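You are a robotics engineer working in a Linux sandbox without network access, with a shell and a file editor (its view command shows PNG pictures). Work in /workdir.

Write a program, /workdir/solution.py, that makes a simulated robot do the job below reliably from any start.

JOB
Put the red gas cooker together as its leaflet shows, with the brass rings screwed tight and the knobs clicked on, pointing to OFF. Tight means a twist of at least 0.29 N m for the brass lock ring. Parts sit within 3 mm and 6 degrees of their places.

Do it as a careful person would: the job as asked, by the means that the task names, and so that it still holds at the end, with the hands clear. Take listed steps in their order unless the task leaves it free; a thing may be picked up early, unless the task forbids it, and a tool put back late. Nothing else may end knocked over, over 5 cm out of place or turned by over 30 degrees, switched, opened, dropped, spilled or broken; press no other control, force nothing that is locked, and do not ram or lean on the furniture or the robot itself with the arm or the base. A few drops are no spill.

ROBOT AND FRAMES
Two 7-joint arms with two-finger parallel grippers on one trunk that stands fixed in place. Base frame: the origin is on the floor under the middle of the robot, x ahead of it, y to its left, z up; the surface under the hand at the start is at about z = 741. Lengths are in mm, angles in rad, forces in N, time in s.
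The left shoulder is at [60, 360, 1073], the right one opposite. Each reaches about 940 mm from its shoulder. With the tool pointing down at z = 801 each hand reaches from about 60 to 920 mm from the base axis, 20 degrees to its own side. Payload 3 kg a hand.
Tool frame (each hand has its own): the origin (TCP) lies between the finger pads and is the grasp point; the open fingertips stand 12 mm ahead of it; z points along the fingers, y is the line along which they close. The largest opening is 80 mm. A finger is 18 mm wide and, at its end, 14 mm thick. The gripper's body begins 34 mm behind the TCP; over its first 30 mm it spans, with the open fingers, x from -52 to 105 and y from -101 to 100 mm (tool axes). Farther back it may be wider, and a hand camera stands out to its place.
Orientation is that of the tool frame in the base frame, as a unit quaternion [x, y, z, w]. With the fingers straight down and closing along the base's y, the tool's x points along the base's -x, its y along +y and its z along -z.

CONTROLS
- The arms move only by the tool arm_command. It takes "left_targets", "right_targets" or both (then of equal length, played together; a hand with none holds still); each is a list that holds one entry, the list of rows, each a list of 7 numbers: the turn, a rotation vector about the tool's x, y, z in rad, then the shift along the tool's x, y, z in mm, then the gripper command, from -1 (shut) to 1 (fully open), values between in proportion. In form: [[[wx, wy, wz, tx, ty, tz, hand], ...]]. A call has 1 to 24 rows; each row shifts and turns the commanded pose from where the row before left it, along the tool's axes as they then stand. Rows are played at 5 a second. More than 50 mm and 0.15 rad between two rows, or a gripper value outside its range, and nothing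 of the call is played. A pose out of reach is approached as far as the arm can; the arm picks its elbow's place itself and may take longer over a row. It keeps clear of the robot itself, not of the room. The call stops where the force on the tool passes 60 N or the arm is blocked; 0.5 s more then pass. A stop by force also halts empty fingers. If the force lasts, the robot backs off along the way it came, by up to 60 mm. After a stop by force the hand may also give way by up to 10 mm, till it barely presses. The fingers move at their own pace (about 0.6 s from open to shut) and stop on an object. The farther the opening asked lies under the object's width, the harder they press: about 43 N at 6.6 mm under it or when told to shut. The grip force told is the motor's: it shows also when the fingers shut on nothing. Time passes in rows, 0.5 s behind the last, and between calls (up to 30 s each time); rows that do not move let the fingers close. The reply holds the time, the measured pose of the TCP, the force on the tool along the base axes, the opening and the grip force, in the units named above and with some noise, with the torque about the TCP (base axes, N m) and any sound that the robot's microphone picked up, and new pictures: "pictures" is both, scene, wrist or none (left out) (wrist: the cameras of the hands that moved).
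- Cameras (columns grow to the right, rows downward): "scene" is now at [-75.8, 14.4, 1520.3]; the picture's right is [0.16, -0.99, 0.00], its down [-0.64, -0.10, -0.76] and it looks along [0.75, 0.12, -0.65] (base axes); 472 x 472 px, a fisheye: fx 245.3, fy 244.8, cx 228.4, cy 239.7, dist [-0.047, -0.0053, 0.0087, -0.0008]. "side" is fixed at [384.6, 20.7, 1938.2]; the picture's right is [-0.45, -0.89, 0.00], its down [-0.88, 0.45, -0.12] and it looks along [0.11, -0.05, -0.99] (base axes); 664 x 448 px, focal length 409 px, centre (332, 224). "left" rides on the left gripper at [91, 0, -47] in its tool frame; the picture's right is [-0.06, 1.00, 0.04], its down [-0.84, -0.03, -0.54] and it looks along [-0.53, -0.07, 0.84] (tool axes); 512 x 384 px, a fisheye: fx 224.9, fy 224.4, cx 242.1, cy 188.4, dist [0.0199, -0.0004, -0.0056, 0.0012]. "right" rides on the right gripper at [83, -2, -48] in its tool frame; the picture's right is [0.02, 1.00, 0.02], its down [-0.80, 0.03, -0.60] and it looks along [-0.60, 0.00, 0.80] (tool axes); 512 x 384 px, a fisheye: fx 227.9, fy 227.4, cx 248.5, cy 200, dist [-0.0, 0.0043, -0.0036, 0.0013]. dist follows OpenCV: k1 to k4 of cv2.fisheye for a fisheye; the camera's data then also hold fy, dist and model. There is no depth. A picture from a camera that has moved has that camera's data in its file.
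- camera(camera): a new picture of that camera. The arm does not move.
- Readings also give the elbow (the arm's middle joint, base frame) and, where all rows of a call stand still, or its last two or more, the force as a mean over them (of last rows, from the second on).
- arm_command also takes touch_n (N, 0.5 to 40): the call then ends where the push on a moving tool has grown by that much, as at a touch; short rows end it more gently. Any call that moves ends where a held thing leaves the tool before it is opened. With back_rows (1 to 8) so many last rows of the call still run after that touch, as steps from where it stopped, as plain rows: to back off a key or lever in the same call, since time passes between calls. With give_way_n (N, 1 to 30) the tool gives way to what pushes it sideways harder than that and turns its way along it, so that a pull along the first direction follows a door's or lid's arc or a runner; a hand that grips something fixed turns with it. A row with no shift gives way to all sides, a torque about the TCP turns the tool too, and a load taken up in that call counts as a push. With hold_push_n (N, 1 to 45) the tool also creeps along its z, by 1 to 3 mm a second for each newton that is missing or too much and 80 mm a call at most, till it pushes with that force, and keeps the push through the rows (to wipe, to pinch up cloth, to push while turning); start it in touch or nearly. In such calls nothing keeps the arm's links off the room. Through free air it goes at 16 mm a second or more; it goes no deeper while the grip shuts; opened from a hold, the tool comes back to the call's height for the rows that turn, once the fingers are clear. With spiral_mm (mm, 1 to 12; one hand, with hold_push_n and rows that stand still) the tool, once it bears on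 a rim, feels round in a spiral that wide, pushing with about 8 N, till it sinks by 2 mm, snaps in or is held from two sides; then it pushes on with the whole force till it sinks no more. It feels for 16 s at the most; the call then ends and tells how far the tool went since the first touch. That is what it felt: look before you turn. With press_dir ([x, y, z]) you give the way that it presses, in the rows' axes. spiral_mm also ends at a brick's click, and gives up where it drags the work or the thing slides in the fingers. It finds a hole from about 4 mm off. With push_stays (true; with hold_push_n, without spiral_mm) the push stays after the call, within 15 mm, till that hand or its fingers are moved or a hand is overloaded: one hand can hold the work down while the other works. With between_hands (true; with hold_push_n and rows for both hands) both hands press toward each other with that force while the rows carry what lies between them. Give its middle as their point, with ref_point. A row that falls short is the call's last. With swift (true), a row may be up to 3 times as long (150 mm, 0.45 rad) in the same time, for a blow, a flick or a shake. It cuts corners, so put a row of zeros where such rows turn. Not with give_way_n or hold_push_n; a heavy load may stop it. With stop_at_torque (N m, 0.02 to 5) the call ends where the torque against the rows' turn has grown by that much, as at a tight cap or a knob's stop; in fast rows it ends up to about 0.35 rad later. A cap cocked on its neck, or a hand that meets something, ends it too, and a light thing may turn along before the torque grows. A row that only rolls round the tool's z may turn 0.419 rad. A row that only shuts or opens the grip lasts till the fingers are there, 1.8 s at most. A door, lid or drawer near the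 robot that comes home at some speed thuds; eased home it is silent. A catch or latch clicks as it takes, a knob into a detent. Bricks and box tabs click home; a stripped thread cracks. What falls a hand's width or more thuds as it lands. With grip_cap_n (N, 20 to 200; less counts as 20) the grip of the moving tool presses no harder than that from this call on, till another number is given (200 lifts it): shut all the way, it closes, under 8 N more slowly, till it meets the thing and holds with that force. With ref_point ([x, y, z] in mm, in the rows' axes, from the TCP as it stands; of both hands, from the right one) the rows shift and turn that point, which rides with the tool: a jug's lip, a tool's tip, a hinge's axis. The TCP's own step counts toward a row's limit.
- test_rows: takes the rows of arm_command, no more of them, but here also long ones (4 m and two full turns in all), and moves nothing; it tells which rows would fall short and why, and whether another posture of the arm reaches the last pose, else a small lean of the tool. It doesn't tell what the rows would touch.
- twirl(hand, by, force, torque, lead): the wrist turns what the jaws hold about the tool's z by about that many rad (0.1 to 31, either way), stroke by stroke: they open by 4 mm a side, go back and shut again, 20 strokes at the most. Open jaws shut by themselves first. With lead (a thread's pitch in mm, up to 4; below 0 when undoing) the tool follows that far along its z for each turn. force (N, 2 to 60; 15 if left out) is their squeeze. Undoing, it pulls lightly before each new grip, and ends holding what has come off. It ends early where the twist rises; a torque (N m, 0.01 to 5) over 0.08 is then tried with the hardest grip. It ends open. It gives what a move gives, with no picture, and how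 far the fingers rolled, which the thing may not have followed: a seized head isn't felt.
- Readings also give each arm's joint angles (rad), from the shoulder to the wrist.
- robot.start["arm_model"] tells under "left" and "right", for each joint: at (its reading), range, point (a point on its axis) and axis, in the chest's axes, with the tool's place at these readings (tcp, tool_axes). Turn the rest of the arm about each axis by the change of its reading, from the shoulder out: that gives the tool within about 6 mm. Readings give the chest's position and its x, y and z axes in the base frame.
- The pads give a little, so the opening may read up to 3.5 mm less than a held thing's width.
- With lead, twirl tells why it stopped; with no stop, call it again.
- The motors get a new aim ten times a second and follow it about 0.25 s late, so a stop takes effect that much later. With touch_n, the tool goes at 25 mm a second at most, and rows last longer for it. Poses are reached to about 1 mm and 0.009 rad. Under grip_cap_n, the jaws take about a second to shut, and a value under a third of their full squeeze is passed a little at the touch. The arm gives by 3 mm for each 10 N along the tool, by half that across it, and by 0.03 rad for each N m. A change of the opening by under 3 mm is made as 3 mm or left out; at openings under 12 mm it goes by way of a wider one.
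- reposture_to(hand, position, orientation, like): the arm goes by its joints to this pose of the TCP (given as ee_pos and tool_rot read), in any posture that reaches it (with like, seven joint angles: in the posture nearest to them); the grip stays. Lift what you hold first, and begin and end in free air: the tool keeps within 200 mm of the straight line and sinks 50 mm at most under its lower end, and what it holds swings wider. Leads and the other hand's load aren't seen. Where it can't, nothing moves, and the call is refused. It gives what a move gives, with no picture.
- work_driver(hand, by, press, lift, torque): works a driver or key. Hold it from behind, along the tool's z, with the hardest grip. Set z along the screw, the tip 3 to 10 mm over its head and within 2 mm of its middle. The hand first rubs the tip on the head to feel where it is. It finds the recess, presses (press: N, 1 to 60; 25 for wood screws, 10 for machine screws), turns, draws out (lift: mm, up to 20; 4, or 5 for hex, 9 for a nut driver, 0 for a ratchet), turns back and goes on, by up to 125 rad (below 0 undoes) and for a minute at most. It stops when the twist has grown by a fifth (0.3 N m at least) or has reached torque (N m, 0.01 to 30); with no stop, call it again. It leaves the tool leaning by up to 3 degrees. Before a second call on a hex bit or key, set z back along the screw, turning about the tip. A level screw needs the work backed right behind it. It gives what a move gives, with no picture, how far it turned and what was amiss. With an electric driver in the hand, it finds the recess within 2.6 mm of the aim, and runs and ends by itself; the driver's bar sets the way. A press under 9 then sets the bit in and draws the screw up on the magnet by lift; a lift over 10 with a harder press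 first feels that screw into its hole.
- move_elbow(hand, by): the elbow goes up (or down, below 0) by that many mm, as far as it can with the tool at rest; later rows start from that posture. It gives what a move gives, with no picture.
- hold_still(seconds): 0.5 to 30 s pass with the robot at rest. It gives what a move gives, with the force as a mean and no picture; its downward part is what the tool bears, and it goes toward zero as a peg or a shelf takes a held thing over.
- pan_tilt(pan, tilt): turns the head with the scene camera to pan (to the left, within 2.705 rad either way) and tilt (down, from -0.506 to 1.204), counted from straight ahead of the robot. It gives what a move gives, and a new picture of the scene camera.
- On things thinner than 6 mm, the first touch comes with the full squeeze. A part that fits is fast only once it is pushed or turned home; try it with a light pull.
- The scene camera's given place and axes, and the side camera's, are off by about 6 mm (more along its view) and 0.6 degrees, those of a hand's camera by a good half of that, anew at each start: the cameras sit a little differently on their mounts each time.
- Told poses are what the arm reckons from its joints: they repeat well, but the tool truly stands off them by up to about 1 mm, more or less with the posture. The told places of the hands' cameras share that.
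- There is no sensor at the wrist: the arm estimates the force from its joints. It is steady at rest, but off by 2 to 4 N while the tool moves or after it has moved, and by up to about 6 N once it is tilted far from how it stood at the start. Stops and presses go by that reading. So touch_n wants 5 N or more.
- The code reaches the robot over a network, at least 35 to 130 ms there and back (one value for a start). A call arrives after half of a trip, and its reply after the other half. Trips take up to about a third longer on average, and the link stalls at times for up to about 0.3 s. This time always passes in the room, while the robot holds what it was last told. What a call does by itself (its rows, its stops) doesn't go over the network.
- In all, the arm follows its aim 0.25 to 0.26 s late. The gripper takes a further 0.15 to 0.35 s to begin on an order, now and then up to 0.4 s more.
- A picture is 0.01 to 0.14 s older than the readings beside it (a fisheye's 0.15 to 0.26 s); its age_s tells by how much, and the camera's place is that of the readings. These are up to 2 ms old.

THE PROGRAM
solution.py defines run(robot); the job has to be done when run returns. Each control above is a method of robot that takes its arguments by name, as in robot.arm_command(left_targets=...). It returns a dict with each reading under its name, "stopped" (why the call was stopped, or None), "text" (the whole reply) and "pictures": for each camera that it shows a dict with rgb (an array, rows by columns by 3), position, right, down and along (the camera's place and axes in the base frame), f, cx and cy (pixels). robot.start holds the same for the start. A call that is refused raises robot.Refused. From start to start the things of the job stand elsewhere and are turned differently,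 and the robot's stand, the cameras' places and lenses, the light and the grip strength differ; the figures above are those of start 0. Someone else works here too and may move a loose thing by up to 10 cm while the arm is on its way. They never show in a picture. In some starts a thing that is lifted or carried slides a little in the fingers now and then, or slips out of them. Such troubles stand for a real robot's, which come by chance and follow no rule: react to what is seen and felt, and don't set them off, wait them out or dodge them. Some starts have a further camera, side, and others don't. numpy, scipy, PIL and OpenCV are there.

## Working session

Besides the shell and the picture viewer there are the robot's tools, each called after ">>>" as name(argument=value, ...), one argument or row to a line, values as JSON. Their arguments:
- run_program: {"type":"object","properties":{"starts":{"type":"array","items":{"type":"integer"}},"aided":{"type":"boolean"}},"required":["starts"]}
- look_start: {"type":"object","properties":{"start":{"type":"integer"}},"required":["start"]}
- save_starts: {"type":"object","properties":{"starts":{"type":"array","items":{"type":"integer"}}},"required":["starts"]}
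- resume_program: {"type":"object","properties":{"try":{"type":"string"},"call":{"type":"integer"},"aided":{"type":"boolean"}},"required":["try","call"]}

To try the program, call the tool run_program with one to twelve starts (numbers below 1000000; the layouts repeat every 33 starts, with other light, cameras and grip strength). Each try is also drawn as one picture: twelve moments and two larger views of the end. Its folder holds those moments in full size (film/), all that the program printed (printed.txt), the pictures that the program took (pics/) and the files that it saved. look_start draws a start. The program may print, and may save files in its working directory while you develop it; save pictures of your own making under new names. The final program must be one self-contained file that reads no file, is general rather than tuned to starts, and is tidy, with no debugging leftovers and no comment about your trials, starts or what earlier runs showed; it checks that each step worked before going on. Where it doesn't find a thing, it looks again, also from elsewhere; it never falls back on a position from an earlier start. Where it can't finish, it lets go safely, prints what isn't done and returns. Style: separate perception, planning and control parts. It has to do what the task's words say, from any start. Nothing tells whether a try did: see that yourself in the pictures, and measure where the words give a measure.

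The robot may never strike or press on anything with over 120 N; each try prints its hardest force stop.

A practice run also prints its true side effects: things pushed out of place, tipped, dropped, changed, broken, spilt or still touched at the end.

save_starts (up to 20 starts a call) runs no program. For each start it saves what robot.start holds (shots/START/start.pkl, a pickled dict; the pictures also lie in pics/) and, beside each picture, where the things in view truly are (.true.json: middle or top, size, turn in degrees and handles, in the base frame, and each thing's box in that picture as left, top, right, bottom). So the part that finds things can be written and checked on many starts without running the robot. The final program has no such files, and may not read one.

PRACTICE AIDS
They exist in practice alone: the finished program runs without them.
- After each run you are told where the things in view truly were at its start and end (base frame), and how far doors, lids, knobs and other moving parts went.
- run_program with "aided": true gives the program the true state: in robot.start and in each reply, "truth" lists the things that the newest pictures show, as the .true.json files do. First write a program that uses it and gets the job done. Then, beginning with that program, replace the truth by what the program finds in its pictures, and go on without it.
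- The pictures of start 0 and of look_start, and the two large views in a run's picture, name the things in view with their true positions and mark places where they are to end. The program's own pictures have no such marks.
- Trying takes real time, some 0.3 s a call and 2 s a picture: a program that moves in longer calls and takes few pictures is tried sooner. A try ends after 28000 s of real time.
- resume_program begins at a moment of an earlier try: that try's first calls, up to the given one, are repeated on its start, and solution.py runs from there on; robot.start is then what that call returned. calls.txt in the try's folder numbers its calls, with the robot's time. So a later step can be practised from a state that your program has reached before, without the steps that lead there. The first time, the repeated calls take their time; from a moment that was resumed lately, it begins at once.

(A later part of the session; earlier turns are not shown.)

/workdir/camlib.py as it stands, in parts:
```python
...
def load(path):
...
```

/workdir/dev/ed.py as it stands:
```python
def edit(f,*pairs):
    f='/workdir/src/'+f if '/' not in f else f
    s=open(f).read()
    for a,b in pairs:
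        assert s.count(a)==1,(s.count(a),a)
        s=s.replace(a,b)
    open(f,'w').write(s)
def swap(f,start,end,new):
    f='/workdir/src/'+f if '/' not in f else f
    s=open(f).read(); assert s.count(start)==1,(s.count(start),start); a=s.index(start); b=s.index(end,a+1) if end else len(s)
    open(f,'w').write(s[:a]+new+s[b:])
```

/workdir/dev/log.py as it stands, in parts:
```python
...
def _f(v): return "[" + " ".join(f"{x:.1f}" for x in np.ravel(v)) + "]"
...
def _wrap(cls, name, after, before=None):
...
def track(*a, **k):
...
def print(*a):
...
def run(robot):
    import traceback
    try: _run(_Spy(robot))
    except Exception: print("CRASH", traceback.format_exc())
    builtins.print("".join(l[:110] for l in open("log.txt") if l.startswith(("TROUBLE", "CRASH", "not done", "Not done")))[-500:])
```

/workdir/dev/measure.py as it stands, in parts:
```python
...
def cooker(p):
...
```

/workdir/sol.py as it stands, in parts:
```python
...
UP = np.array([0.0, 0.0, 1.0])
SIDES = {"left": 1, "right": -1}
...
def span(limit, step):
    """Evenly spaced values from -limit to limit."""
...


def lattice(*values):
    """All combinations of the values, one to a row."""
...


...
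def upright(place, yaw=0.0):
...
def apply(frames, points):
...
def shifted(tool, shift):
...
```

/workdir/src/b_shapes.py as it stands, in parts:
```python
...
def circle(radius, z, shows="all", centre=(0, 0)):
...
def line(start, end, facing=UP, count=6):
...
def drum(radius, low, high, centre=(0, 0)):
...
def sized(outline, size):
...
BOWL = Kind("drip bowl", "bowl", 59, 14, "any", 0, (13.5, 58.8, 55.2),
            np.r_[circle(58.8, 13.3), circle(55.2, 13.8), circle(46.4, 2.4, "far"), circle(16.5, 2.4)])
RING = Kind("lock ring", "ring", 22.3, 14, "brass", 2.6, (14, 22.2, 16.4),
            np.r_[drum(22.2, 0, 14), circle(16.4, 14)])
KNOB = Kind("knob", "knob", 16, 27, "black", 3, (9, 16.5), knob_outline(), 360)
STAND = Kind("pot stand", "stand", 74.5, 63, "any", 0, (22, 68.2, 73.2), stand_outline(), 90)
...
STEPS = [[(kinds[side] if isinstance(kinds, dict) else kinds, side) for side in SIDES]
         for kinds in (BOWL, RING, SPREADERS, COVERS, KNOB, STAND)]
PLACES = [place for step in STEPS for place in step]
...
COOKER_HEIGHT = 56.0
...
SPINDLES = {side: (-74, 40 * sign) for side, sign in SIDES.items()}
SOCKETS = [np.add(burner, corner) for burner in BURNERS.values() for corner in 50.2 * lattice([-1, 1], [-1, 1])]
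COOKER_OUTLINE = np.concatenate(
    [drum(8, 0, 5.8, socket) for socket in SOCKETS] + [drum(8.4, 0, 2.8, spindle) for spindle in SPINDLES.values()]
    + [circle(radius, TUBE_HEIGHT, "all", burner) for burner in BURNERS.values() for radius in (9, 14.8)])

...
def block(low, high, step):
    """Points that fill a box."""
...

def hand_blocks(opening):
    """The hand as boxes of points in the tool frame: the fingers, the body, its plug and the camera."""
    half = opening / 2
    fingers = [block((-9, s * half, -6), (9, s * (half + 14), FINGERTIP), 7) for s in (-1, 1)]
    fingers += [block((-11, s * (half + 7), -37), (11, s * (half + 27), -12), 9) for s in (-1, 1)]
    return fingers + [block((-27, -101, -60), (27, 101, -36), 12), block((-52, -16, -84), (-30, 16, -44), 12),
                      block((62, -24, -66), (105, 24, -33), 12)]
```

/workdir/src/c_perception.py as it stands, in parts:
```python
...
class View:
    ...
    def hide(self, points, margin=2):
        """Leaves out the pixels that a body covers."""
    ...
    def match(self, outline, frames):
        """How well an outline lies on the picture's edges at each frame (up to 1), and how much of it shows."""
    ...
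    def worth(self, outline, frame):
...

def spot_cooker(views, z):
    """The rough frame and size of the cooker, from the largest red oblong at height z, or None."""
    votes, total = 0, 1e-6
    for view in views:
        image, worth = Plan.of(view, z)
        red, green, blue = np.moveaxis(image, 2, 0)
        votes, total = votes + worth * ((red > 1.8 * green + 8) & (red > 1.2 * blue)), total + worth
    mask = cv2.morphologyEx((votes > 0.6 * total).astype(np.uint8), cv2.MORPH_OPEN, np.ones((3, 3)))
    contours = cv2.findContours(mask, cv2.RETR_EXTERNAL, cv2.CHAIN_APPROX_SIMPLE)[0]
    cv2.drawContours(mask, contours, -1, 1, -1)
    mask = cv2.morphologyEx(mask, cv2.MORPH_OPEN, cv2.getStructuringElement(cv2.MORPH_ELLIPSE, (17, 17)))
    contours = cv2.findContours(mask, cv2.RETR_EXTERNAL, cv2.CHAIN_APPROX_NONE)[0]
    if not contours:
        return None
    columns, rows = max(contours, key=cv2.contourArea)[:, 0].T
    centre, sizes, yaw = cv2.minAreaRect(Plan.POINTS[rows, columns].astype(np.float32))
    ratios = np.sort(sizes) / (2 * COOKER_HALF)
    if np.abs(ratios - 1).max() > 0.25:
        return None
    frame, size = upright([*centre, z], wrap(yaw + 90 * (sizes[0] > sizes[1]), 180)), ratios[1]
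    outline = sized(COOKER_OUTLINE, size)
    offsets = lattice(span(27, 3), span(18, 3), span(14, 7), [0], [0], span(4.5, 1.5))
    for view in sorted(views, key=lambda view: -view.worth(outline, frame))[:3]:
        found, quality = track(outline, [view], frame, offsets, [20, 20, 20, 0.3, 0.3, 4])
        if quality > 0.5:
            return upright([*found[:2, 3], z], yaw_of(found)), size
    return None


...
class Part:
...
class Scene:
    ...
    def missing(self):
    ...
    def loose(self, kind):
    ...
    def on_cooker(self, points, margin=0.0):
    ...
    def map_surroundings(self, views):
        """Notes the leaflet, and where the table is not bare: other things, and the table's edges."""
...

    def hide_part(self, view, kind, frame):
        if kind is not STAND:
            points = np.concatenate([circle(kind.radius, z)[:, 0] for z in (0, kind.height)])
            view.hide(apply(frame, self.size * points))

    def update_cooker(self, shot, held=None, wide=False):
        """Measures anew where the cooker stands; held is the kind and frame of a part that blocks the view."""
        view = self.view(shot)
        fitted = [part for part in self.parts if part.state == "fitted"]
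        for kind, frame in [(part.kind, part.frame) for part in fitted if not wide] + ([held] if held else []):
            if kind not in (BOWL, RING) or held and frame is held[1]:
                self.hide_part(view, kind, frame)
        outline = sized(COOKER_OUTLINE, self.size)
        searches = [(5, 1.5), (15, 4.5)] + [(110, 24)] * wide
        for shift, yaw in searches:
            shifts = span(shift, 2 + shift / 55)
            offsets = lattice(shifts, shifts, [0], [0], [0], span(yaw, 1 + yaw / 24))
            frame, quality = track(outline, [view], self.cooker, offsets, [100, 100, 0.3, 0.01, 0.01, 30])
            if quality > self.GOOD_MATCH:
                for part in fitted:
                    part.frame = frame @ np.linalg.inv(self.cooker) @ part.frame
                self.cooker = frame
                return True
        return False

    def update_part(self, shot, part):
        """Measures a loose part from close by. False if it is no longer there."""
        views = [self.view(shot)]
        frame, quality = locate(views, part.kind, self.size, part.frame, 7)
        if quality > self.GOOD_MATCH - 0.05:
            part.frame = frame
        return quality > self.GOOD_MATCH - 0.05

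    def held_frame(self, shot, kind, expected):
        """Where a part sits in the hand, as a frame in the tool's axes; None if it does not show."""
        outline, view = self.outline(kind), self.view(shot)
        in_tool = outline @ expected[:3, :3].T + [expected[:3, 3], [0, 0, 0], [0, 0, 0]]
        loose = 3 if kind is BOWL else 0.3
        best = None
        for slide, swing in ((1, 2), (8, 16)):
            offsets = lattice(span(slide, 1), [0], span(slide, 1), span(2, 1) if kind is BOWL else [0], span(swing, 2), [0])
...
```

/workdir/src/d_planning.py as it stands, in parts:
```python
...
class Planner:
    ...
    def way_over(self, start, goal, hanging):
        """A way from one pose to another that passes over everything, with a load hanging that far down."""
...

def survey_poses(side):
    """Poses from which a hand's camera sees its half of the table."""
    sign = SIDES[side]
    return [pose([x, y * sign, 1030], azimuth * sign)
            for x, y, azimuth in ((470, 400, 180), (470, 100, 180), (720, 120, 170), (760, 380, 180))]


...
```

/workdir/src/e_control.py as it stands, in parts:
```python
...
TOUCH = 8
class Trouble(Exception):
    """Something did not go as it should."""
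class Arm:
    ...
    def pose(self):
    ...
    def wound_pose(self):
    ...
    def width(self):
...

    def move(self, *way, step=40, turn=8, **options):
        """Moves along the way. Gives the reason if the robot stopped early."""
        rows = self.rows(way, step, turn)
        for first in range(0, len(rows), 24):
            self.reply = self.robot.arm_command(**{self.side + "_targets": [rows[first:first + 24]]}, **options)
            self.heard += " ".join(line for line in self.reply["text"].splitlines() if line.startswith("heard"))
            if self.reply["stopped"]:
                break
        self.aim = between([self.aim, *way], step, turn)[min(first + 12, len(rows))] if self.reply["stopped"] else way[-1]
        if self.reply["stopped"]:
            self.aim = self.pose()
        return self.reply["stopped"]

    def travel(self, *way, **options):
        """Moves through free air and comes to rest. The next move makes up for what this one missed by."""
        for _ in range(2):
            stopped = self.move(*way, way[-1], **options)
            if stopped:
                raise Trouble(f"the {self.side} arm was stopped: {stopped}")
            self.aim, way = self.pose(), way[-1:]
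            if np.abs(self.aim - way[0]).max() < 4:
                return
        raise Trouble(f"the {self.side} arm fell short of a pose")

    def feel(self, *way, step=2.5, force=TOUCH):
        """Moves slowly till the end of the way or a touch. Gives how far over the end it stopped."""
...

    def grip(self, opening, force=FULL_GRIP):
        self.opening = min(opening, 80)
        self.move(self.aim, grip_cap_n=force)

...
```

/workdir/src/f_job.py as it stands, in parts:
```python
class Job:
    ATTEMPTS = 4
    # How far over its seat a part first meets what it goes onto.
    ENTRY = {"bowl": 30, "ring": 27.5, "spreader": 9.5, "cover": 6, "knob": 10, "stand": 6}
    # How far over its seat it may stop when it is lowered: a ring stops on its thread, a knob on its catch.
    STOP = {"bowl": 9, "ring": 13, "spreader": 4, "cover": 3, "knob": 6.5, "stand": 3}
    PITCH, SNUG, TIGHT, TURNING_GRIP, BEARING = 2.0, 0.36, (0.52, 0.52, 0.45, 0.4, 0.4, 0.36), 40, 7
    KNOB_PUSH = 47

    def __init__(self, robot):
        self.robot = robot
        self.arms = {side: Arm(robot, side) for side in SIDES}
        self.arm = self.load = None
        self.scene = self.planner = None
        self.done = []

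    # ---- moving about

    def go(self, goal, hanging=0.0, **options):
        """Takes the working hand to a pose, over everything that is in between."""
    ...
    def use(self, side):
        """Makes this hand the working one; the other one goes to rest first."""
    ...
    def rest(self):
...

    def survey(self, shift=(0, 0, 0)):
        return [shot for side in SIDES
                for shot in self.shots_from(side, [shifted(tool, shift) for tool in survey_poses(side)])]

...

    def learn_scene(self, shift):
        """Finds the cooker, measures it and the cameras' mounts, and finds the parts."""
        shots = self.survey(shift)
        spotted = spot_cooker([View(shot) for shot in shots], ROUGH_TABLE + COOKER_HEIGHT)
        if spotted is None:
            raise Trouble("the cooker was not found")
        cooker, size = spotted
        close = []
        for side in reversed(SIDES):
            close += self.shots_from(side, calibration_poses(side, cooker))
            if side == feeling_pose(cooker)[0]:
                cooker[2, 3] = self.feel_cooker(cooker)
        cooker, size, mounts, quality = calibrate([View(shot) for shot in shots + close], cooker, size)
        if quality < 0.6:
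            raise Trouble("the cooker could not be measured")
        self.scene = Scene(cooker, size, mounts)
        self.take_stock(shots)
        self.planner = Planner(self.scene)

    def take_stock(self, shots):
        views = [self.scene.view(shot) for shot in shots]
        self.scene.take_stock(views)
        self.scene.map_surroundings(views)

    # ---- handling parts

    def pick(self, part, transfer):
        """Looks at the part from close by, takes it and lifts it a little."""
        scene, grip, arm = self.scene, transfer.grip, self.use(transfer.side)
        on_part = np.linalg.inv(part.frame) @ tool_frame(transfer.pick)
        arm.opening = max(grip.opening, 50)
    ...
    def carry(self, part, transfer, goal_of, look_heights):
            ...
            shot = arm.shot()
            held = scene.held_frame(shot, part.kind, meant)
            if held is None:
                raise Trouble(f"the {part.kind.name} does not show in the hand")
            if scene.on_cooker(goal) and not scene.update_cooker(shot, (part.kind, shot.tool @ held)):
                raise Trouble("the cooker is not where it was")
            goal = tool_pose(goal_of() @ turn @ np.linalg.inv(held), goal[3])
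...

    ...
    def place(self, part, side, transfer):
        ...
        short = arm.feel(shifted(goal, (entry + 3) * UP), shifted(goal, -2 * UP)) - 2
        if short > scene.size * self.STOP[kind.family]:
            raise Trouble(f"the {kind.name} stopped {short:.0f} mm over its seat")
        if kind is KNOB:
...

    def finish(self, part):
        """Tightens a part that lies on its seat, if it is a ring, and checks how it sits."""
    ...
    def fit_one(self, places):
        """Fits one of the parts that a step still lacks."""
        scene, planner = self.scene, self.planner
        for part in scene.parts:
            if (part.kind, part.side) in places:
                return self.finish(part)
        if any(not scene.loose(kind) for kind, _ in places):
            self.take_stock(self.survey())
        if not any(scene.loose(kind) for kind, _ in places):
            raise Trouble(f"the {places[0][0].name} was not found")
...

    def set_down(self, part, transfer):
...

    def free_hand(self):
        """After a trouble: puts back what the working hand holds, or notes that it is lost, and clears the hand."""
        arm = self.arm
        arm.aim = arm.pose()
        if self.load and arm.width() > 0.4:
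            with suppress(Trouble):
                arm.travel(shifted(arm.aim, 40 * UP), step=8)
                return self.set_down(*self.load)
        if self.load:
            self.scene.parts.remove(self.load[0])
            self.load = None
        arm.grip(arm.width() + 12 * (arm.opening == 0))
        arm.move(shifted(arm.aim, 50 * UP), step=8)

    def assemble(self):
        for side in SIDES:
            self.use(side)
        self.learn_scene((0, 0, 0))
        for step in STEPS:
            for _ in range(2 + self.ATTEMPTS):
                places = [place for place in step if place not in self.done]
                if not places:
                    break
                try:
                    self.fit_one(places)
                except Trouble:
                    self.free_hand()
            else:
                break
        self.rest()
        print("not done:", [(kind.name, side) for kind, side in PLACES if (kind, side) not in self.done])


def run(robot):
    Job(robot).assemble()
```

```bash
cd /workdir && cp -r src src_023 && python - <<'E'
import sys; sys.path.insert(0,'dev')
from ed import *
edit('b_shapes.py',
('''COOKER_OUTLINE = np.concatenate(
    [drum(8, 0, 5.8, socket) for socket in SOCKETS] + [drum(8.4, 0, 2.8, spindle) for spindle in SPINDLES.values()]
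''','''SOCKET_OUTLINE = np.concatenate([drum(8, 0, 5.8, socket) for socket in SOCKETS])
COOKER_OUTLINE = np.concatenate(
    [SOCKET_OUTLINE] + [drum(8.4, 0, 2.8, spindle) for spindle in SPINDLES.values()]
'''),
('''def hand_blocks(opening):''','''def solids(kind):
    """A part as convex pieces, each given by its corners."""
    def disc(radius, z):
        return circle(radius, z)[:, 0]

    if kind is STAND:
        pieces = [(block((29, -3, 54.5), (74, 3, 62.5), 99), 90), (block((68, -3, 0), (74, 3, 62.5), 99), 90),
                  (block((67.5, -10, 19), (73.5, 10, 25), 99), 15)]
        return [apply(upright([0, 0, 0], yaw), piece) for piece, step in pieces for yaw in range(0, 360, step)]
    if kind is KNOB:
        return [np.r_[disc(16, 0), disc(16, 14.6)], block((-15, -5.8, 14.6), (15, 5.8, 27), 99)]
    return [np.r_[disc(47 if kind is BOWL else kind.radius, 0), disc(kind.radius, kind.height)]]


def hand_blocks(opening):'''))
edit('c_perception.py',
('def spot_cooker(views, z):','def spot_cooker(views, z, marks):'),
('''at height z, or None."""''','''at height z and its marks, or None."""'''),
('    outline = sized(COOKER_OUTLINE, size)\n    offsets = lattice(span(27','    outline = sized(marks, size)\n    offsets = lattice(span(27'))
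swap('c_perception.py','    def hide_part(self','    def update_part','''    def hide_part(self, view, kind, frame):
        for piece in solids(kind):
            view.hide(apply(frame, self.size * piece))

    def move_cooker(self, frame):
        for part in self.parts:
            if part.state != "held" and self.on_cooker(part.frame[:3, 3]):
                part.frame = frame @ np.linalg.inv(self.cooker) @ part.frame
        self.cooker = frame

    def update_cooker(self, shot, held=None):
        """Measures anew where the cooker stands; held is the kind and frame of a part that blocks the view."""
        view = self.view(shot)
        for part in self.parts:
            if part.state == "fitted" and part.kind not in (BOWL, RING):
                self.hide_part(view, part.kind, part.frame)
        if held:
            self.hide_part(view, *held)
        outline = sized(COOKER_OUTLINE, self.size)
        for shift, yaw in ((5, 1.5), (15, 4.5)):
            offsets = lattice(span(shift, 2.2), span(shift, 2.2), [0], [0], [0], span(yaw, 1.15))
            frame, quality = track(outline, [view], self.cooker, offsets, [100, 100, 0.3, 0.01, 0.01, 30])
            if quality > self.GOOD_MATCH - 0.05:
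                self.move_cooker(frame)
                return True
        return False

    def find_cooker(self, views):
        """Finds the cooker in the views of a survey, wherever it has got to."""
        def measured():
            best = sorted(views, key=lambda view: -view.worth(SOCKET_OUTLINE, self.cooker))[:2]
            return any(self.update_cooker(view.shot) for view in best)

        if not measured():
            spotted = spot_cooker(views, self.cooker[2, 3], SOCKET_OUTLINE)
            if spotted:
                self.move_cooker(spotted[0])
                measured()

''')
swap('e_control.py','    def move(self','    def travel','''    def play(self, rows, **options):
        """Plays rows. Gives the reason if the robot stopped early."""
        for first in range(0, len(rows), 24):
            try:
                self.reply = self.robot.arm_command(**{self.side + "_targets": [rows[first:first + 24]]}, **options)
            except self.robot.Refused as refusal:
                self.aim = self.wound_pose()
                raise Trouble(f"a move was refused: {refusal}") from refusal
            self.heard += " ".join(line for line in self.reply["text"].splitlines() if line.startswith("heard"))
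            if self.reply["stopped"]:
                self.aim = self.wound_pose()
                if "left the tool" in self.reply["stopped"]:
                    raise Trouble(f"a part slipped out of the {self.side} hand")
                break
        return self.reply["stopped"]

    def move(self, *way, step=40, turn=8, **options):
        """Moves along the way. Gives the reason if the robot stopped early."""
        rows, self.aim = self.rows(way, step, turn), way[-1]
        return self.play(rows, **options)

''')
edit('e_control.py',('''    def grip(self, opening''','''    def feel_round(self):
        """Bears down lightly and feels round in a small spiral till the held part sinks in."""
        down = -self.frame()[2, :3]
        self.move(self.aim, self.aim, hold_push_n=TOUCH, spiral_mm=3.5, press_dir=down.tolist())
        self.aim = self.pose()

    def grip(self, opening'''))
edit('f_job.py',
('ROUGH_TABLE + COOKER_HEIGHT)','ROUGH_TABLE + COOKER_HEIGHT, COOKER_OUTLINE)'),
('''        self.done = []

''','''        self.done = []
        self.surveys = 0
        self.unsure = False

'''),
('''    def survey(self, shift=(0, 0, 0)):
        return''','''    def survey(self):
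        """Shots of the whole table. Each survey takes them from other places than the two before."""
        shift = SURVEY_SHIFTS[self.surveys % len(SURVEY_SHIFTS)]
        self.surveys += 1
        return'''),
('def learn_scene(self, shift):','def learn_scene(self):'),
('self.survey(shift)','self.survey()'),
('''        self.take_stock(shots)
        self.planner = Planner(self.scene)

    def take_stock(self, shots):
        views = [self.scene.view(shot) for shot in shots]
        self.scene.take_stock(views)
        self.scene.map_surroundings(views)
''','''        self.take_stock([self.scene.view(shot) for shot in shots])
        self.planner = Planner(self.scene)

    def look_again(self):
        """Finds out anew where everything is."""
        views = [self.scene.view(shot) for shot in self.survey()]
        self.scene.find_cooker(views)
        self.take_stock(views)

    def take_stock(self, views):
        self.scene.take_stock(views)
        self.scene.map_surroundings(views)
        self.unsure = False
'''),
('''            held = scene.held_frame(shot, part.kind, meant)
''','''            held = scene.held_frame(shot, part.kind, meant) if self.holding() else None
'''),
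('''                raise Trouble("the cooker is not where it was")''','''                self.unsure = True
                raise Trouble("the cooker is not where it was")'''),
('''    # ---- handling parts
''','''    # ---- handling parts

    def holding(self):
        return self.load is not None and self.arm.width() > max(self.load[1].grip.width - 8, 0.4)
'''),
('''        if short > scene.size * self.STOP[kind.family]:
''','''        if scene.size * self.STOP[kind.family] < short < entry + 3:
            arm.feel_round()
            short = arm.feel(shifted(arm.aim, min(goal[2] - 2 - arm.aim[2], 0) * UP)) - 2
        if short > scene.size * self.STOP[kind.family]:
'''),
('''        for part in scene.parts:
            if (part.kind, part.side) in places:
                return self.finish(part)
        if any(not scene.loose(kind) for kind, _ in places):
            self.take_stock(self.survey())
''','''        if self.unsure or any(scene.missing()[kind] for kind, _ in places):
            self.look_again()
        for part in scene.parts:
            if (part.kind, part.side) in places:
                return self.finish(part)
'''))
swap('f_job.py','    def free_hand','def run(robot)','''    def free_hand(self):
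        """After a trouble: puts back what the working hand holds, or notes that it is lost, and clears the hand."""
        arm = self.arm
        with suppress(Trouble):
            arm.move(arm.aim)
            if self.holding():
                arm.travel(shifted(arm.aim, 40 * UP), step=8)
                return self.set_down(*self.load)
        with suppress(Trouble):
            if self.holding():
                arm.feel(shifted(arm.aim, (self.scene.table - arm.aim[2]) * UP), step=4)
        if self.load:
            self.scene.parts.remove(self.load[0])
            self.load = None
        with suppress(Trouble):
            arm.grip(arm.width() + 12 * (arm.opening == 0))
            arm.move(shifted(arm.aim, 50 * UP), step=8)

    def persist(self, action, is_done):
        """Repeats an action till its aim is reached, and tells whether it was."""
        for _ in range(self.ATTEMPTS):
            if is_done():
                break
            try:
                action()
            except Trouble as trouble:
                print(f"Trouble: {trouble}.")
                self.free_hand()
        return is_done()

    def open_places(self, places):
        return [place for place in places if place not in self.done]

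    def assemble(self):
        for side in SIDES:
            self.use(side)
        if self.persist(self.learn_scene, lambda: self.planner is not None):
            for step in STEPS:
                if not self.persist(lambda: self.fit_one(self.open_places(step)), lambda: not self.open_places(step)):
                    break
        with suppress(Trouble):
            self.rest()
        left = [f"{kind.name} ({side})" for kind, side in self.open_places(PLACES)]
        print("Not done: " + ", ".join(left) if left else "The cooker is put together.")


''')
edit('f_job.py',('ATTEMPTS = 4','ATTEMPTS = 14'))
edit('d_planning.py',('''def survey_poses(side):''','''SURVEY_SHIFTS = [(0, 0, 0), (30, 45, -30), (-10, -45, -15)]


def survey_poses(side):'''))
edit('/workdir/dev/log.py',('("TROUBLE", "CRASH", "not done", "Not done")','("TROUBLE", "CRASH", "The cooker is", "Not done")'))
E
cat > dev/drops.py <<'E'
import random
_R = random.Random(); _D = {"arm": False, "n": Counter(), "miss": False}
P_DROP, P_MISS, SKIP = 0.6, 0.35, True
_go = Job.go
def _go2(self, goal, hanging=0.0, **k):
    if self.load and self.scene.on_cooker(goal) and _D["n"][self.load[0].kind.family] < 2 and _R.random() < P_DROP:
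        arm = self.arm; _D["n"][self.load[0].kind.family] += 1
        rows = arm.rows(self.planner.way_over(arm.aim, goal, hanging), k.get("step", 40), 8)
        i = _R.randrange(2, max(len(rows) - 1, 3)); rows = rows[:i + 4]
        for r in rows[i:]: r[6] = min(self.load[1].grip.width + (30 if self.load[0].kind is BOWL else 14), 80) / 40 - 1
        if len(rows) > 24: arm.play(rows[:-12]); rows = rows[-12:]
        arm.play(rows); arm.aim = arm.wound_pose(); arm.opening = (rows[-1][6] + 1) * 40; arm.move(shifted(arm.aim, 5 * UP), step=1); arm.grip(0)
        print("DROP", self.load[0].kind.name, _f(arm.aim))
        raise Trouble("dropped " + self.load[0].kind.name)
    return _go(self, goal, hanging, **k)
Job.go = _go2
_carry = Job.carry
def _carry2(self, part, *a):
    goal = _carry(self, part, *a)
    if self.scene.on_cooker(goal) and _R.random() < P_MISS:
        a = _R.random() * 6.28; d = 2.6 * np.array([np.cos(a), np.sin(a), 0]); print("  OFFSET", _f(d)); goal = shifted(goal, d)
    return goal
Job.carry = _carry2
_fit = Job.fit_one
def _fit2(self, places):
    if SKIP and any(self.scene.missing()[kind] for kind, _ in places):
        self.look_again()
        for kind, side in places:
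            if self.scene.missing()[kind]:
                print("SKIP", kind.name); self.done.append((kind, side)); self.scene.parts.append(Part(kind, upright([3000, 0, 0]), "gone")); return
    return _fit(self, places)
Job.fit_one = _fit2
_wrap(Job, "__init__", lambda s, *a: _R.seed(float(sum(s.robot.start["left_ee_pos"]))))
E
python dev/build.py log drops && python -c "import solution" && python - <<'E'
import re,glob,numpy as np
# how well does wound_pose's joint formula follow the true azimuth?
d=[]
for f in glob.glob('/workdir/runs/023_*/log.txt'):
    for l in open(f):
        m=re.match(r'\s+[\d.]+ (\w) to \[([^]]*)\] e \[([^]]*)\].* q\[([^]]*)\]',l)
        if m:
            p=np.array(m.group(2).split(),float)+np.array(m.group(3).split(),float); q=np.degrees(np.array(m.group(4).split(),float)); s=1 if m.group(1)=='l' else -1
            d.append(s*(180+q[6]-q[0]-q[2])-p[3])
print(len(d),np.percentile(np.abs(d),[50,99,100]))
E
```

```text
623 [ 5.82957795 64.86154106 84.77042205]
```

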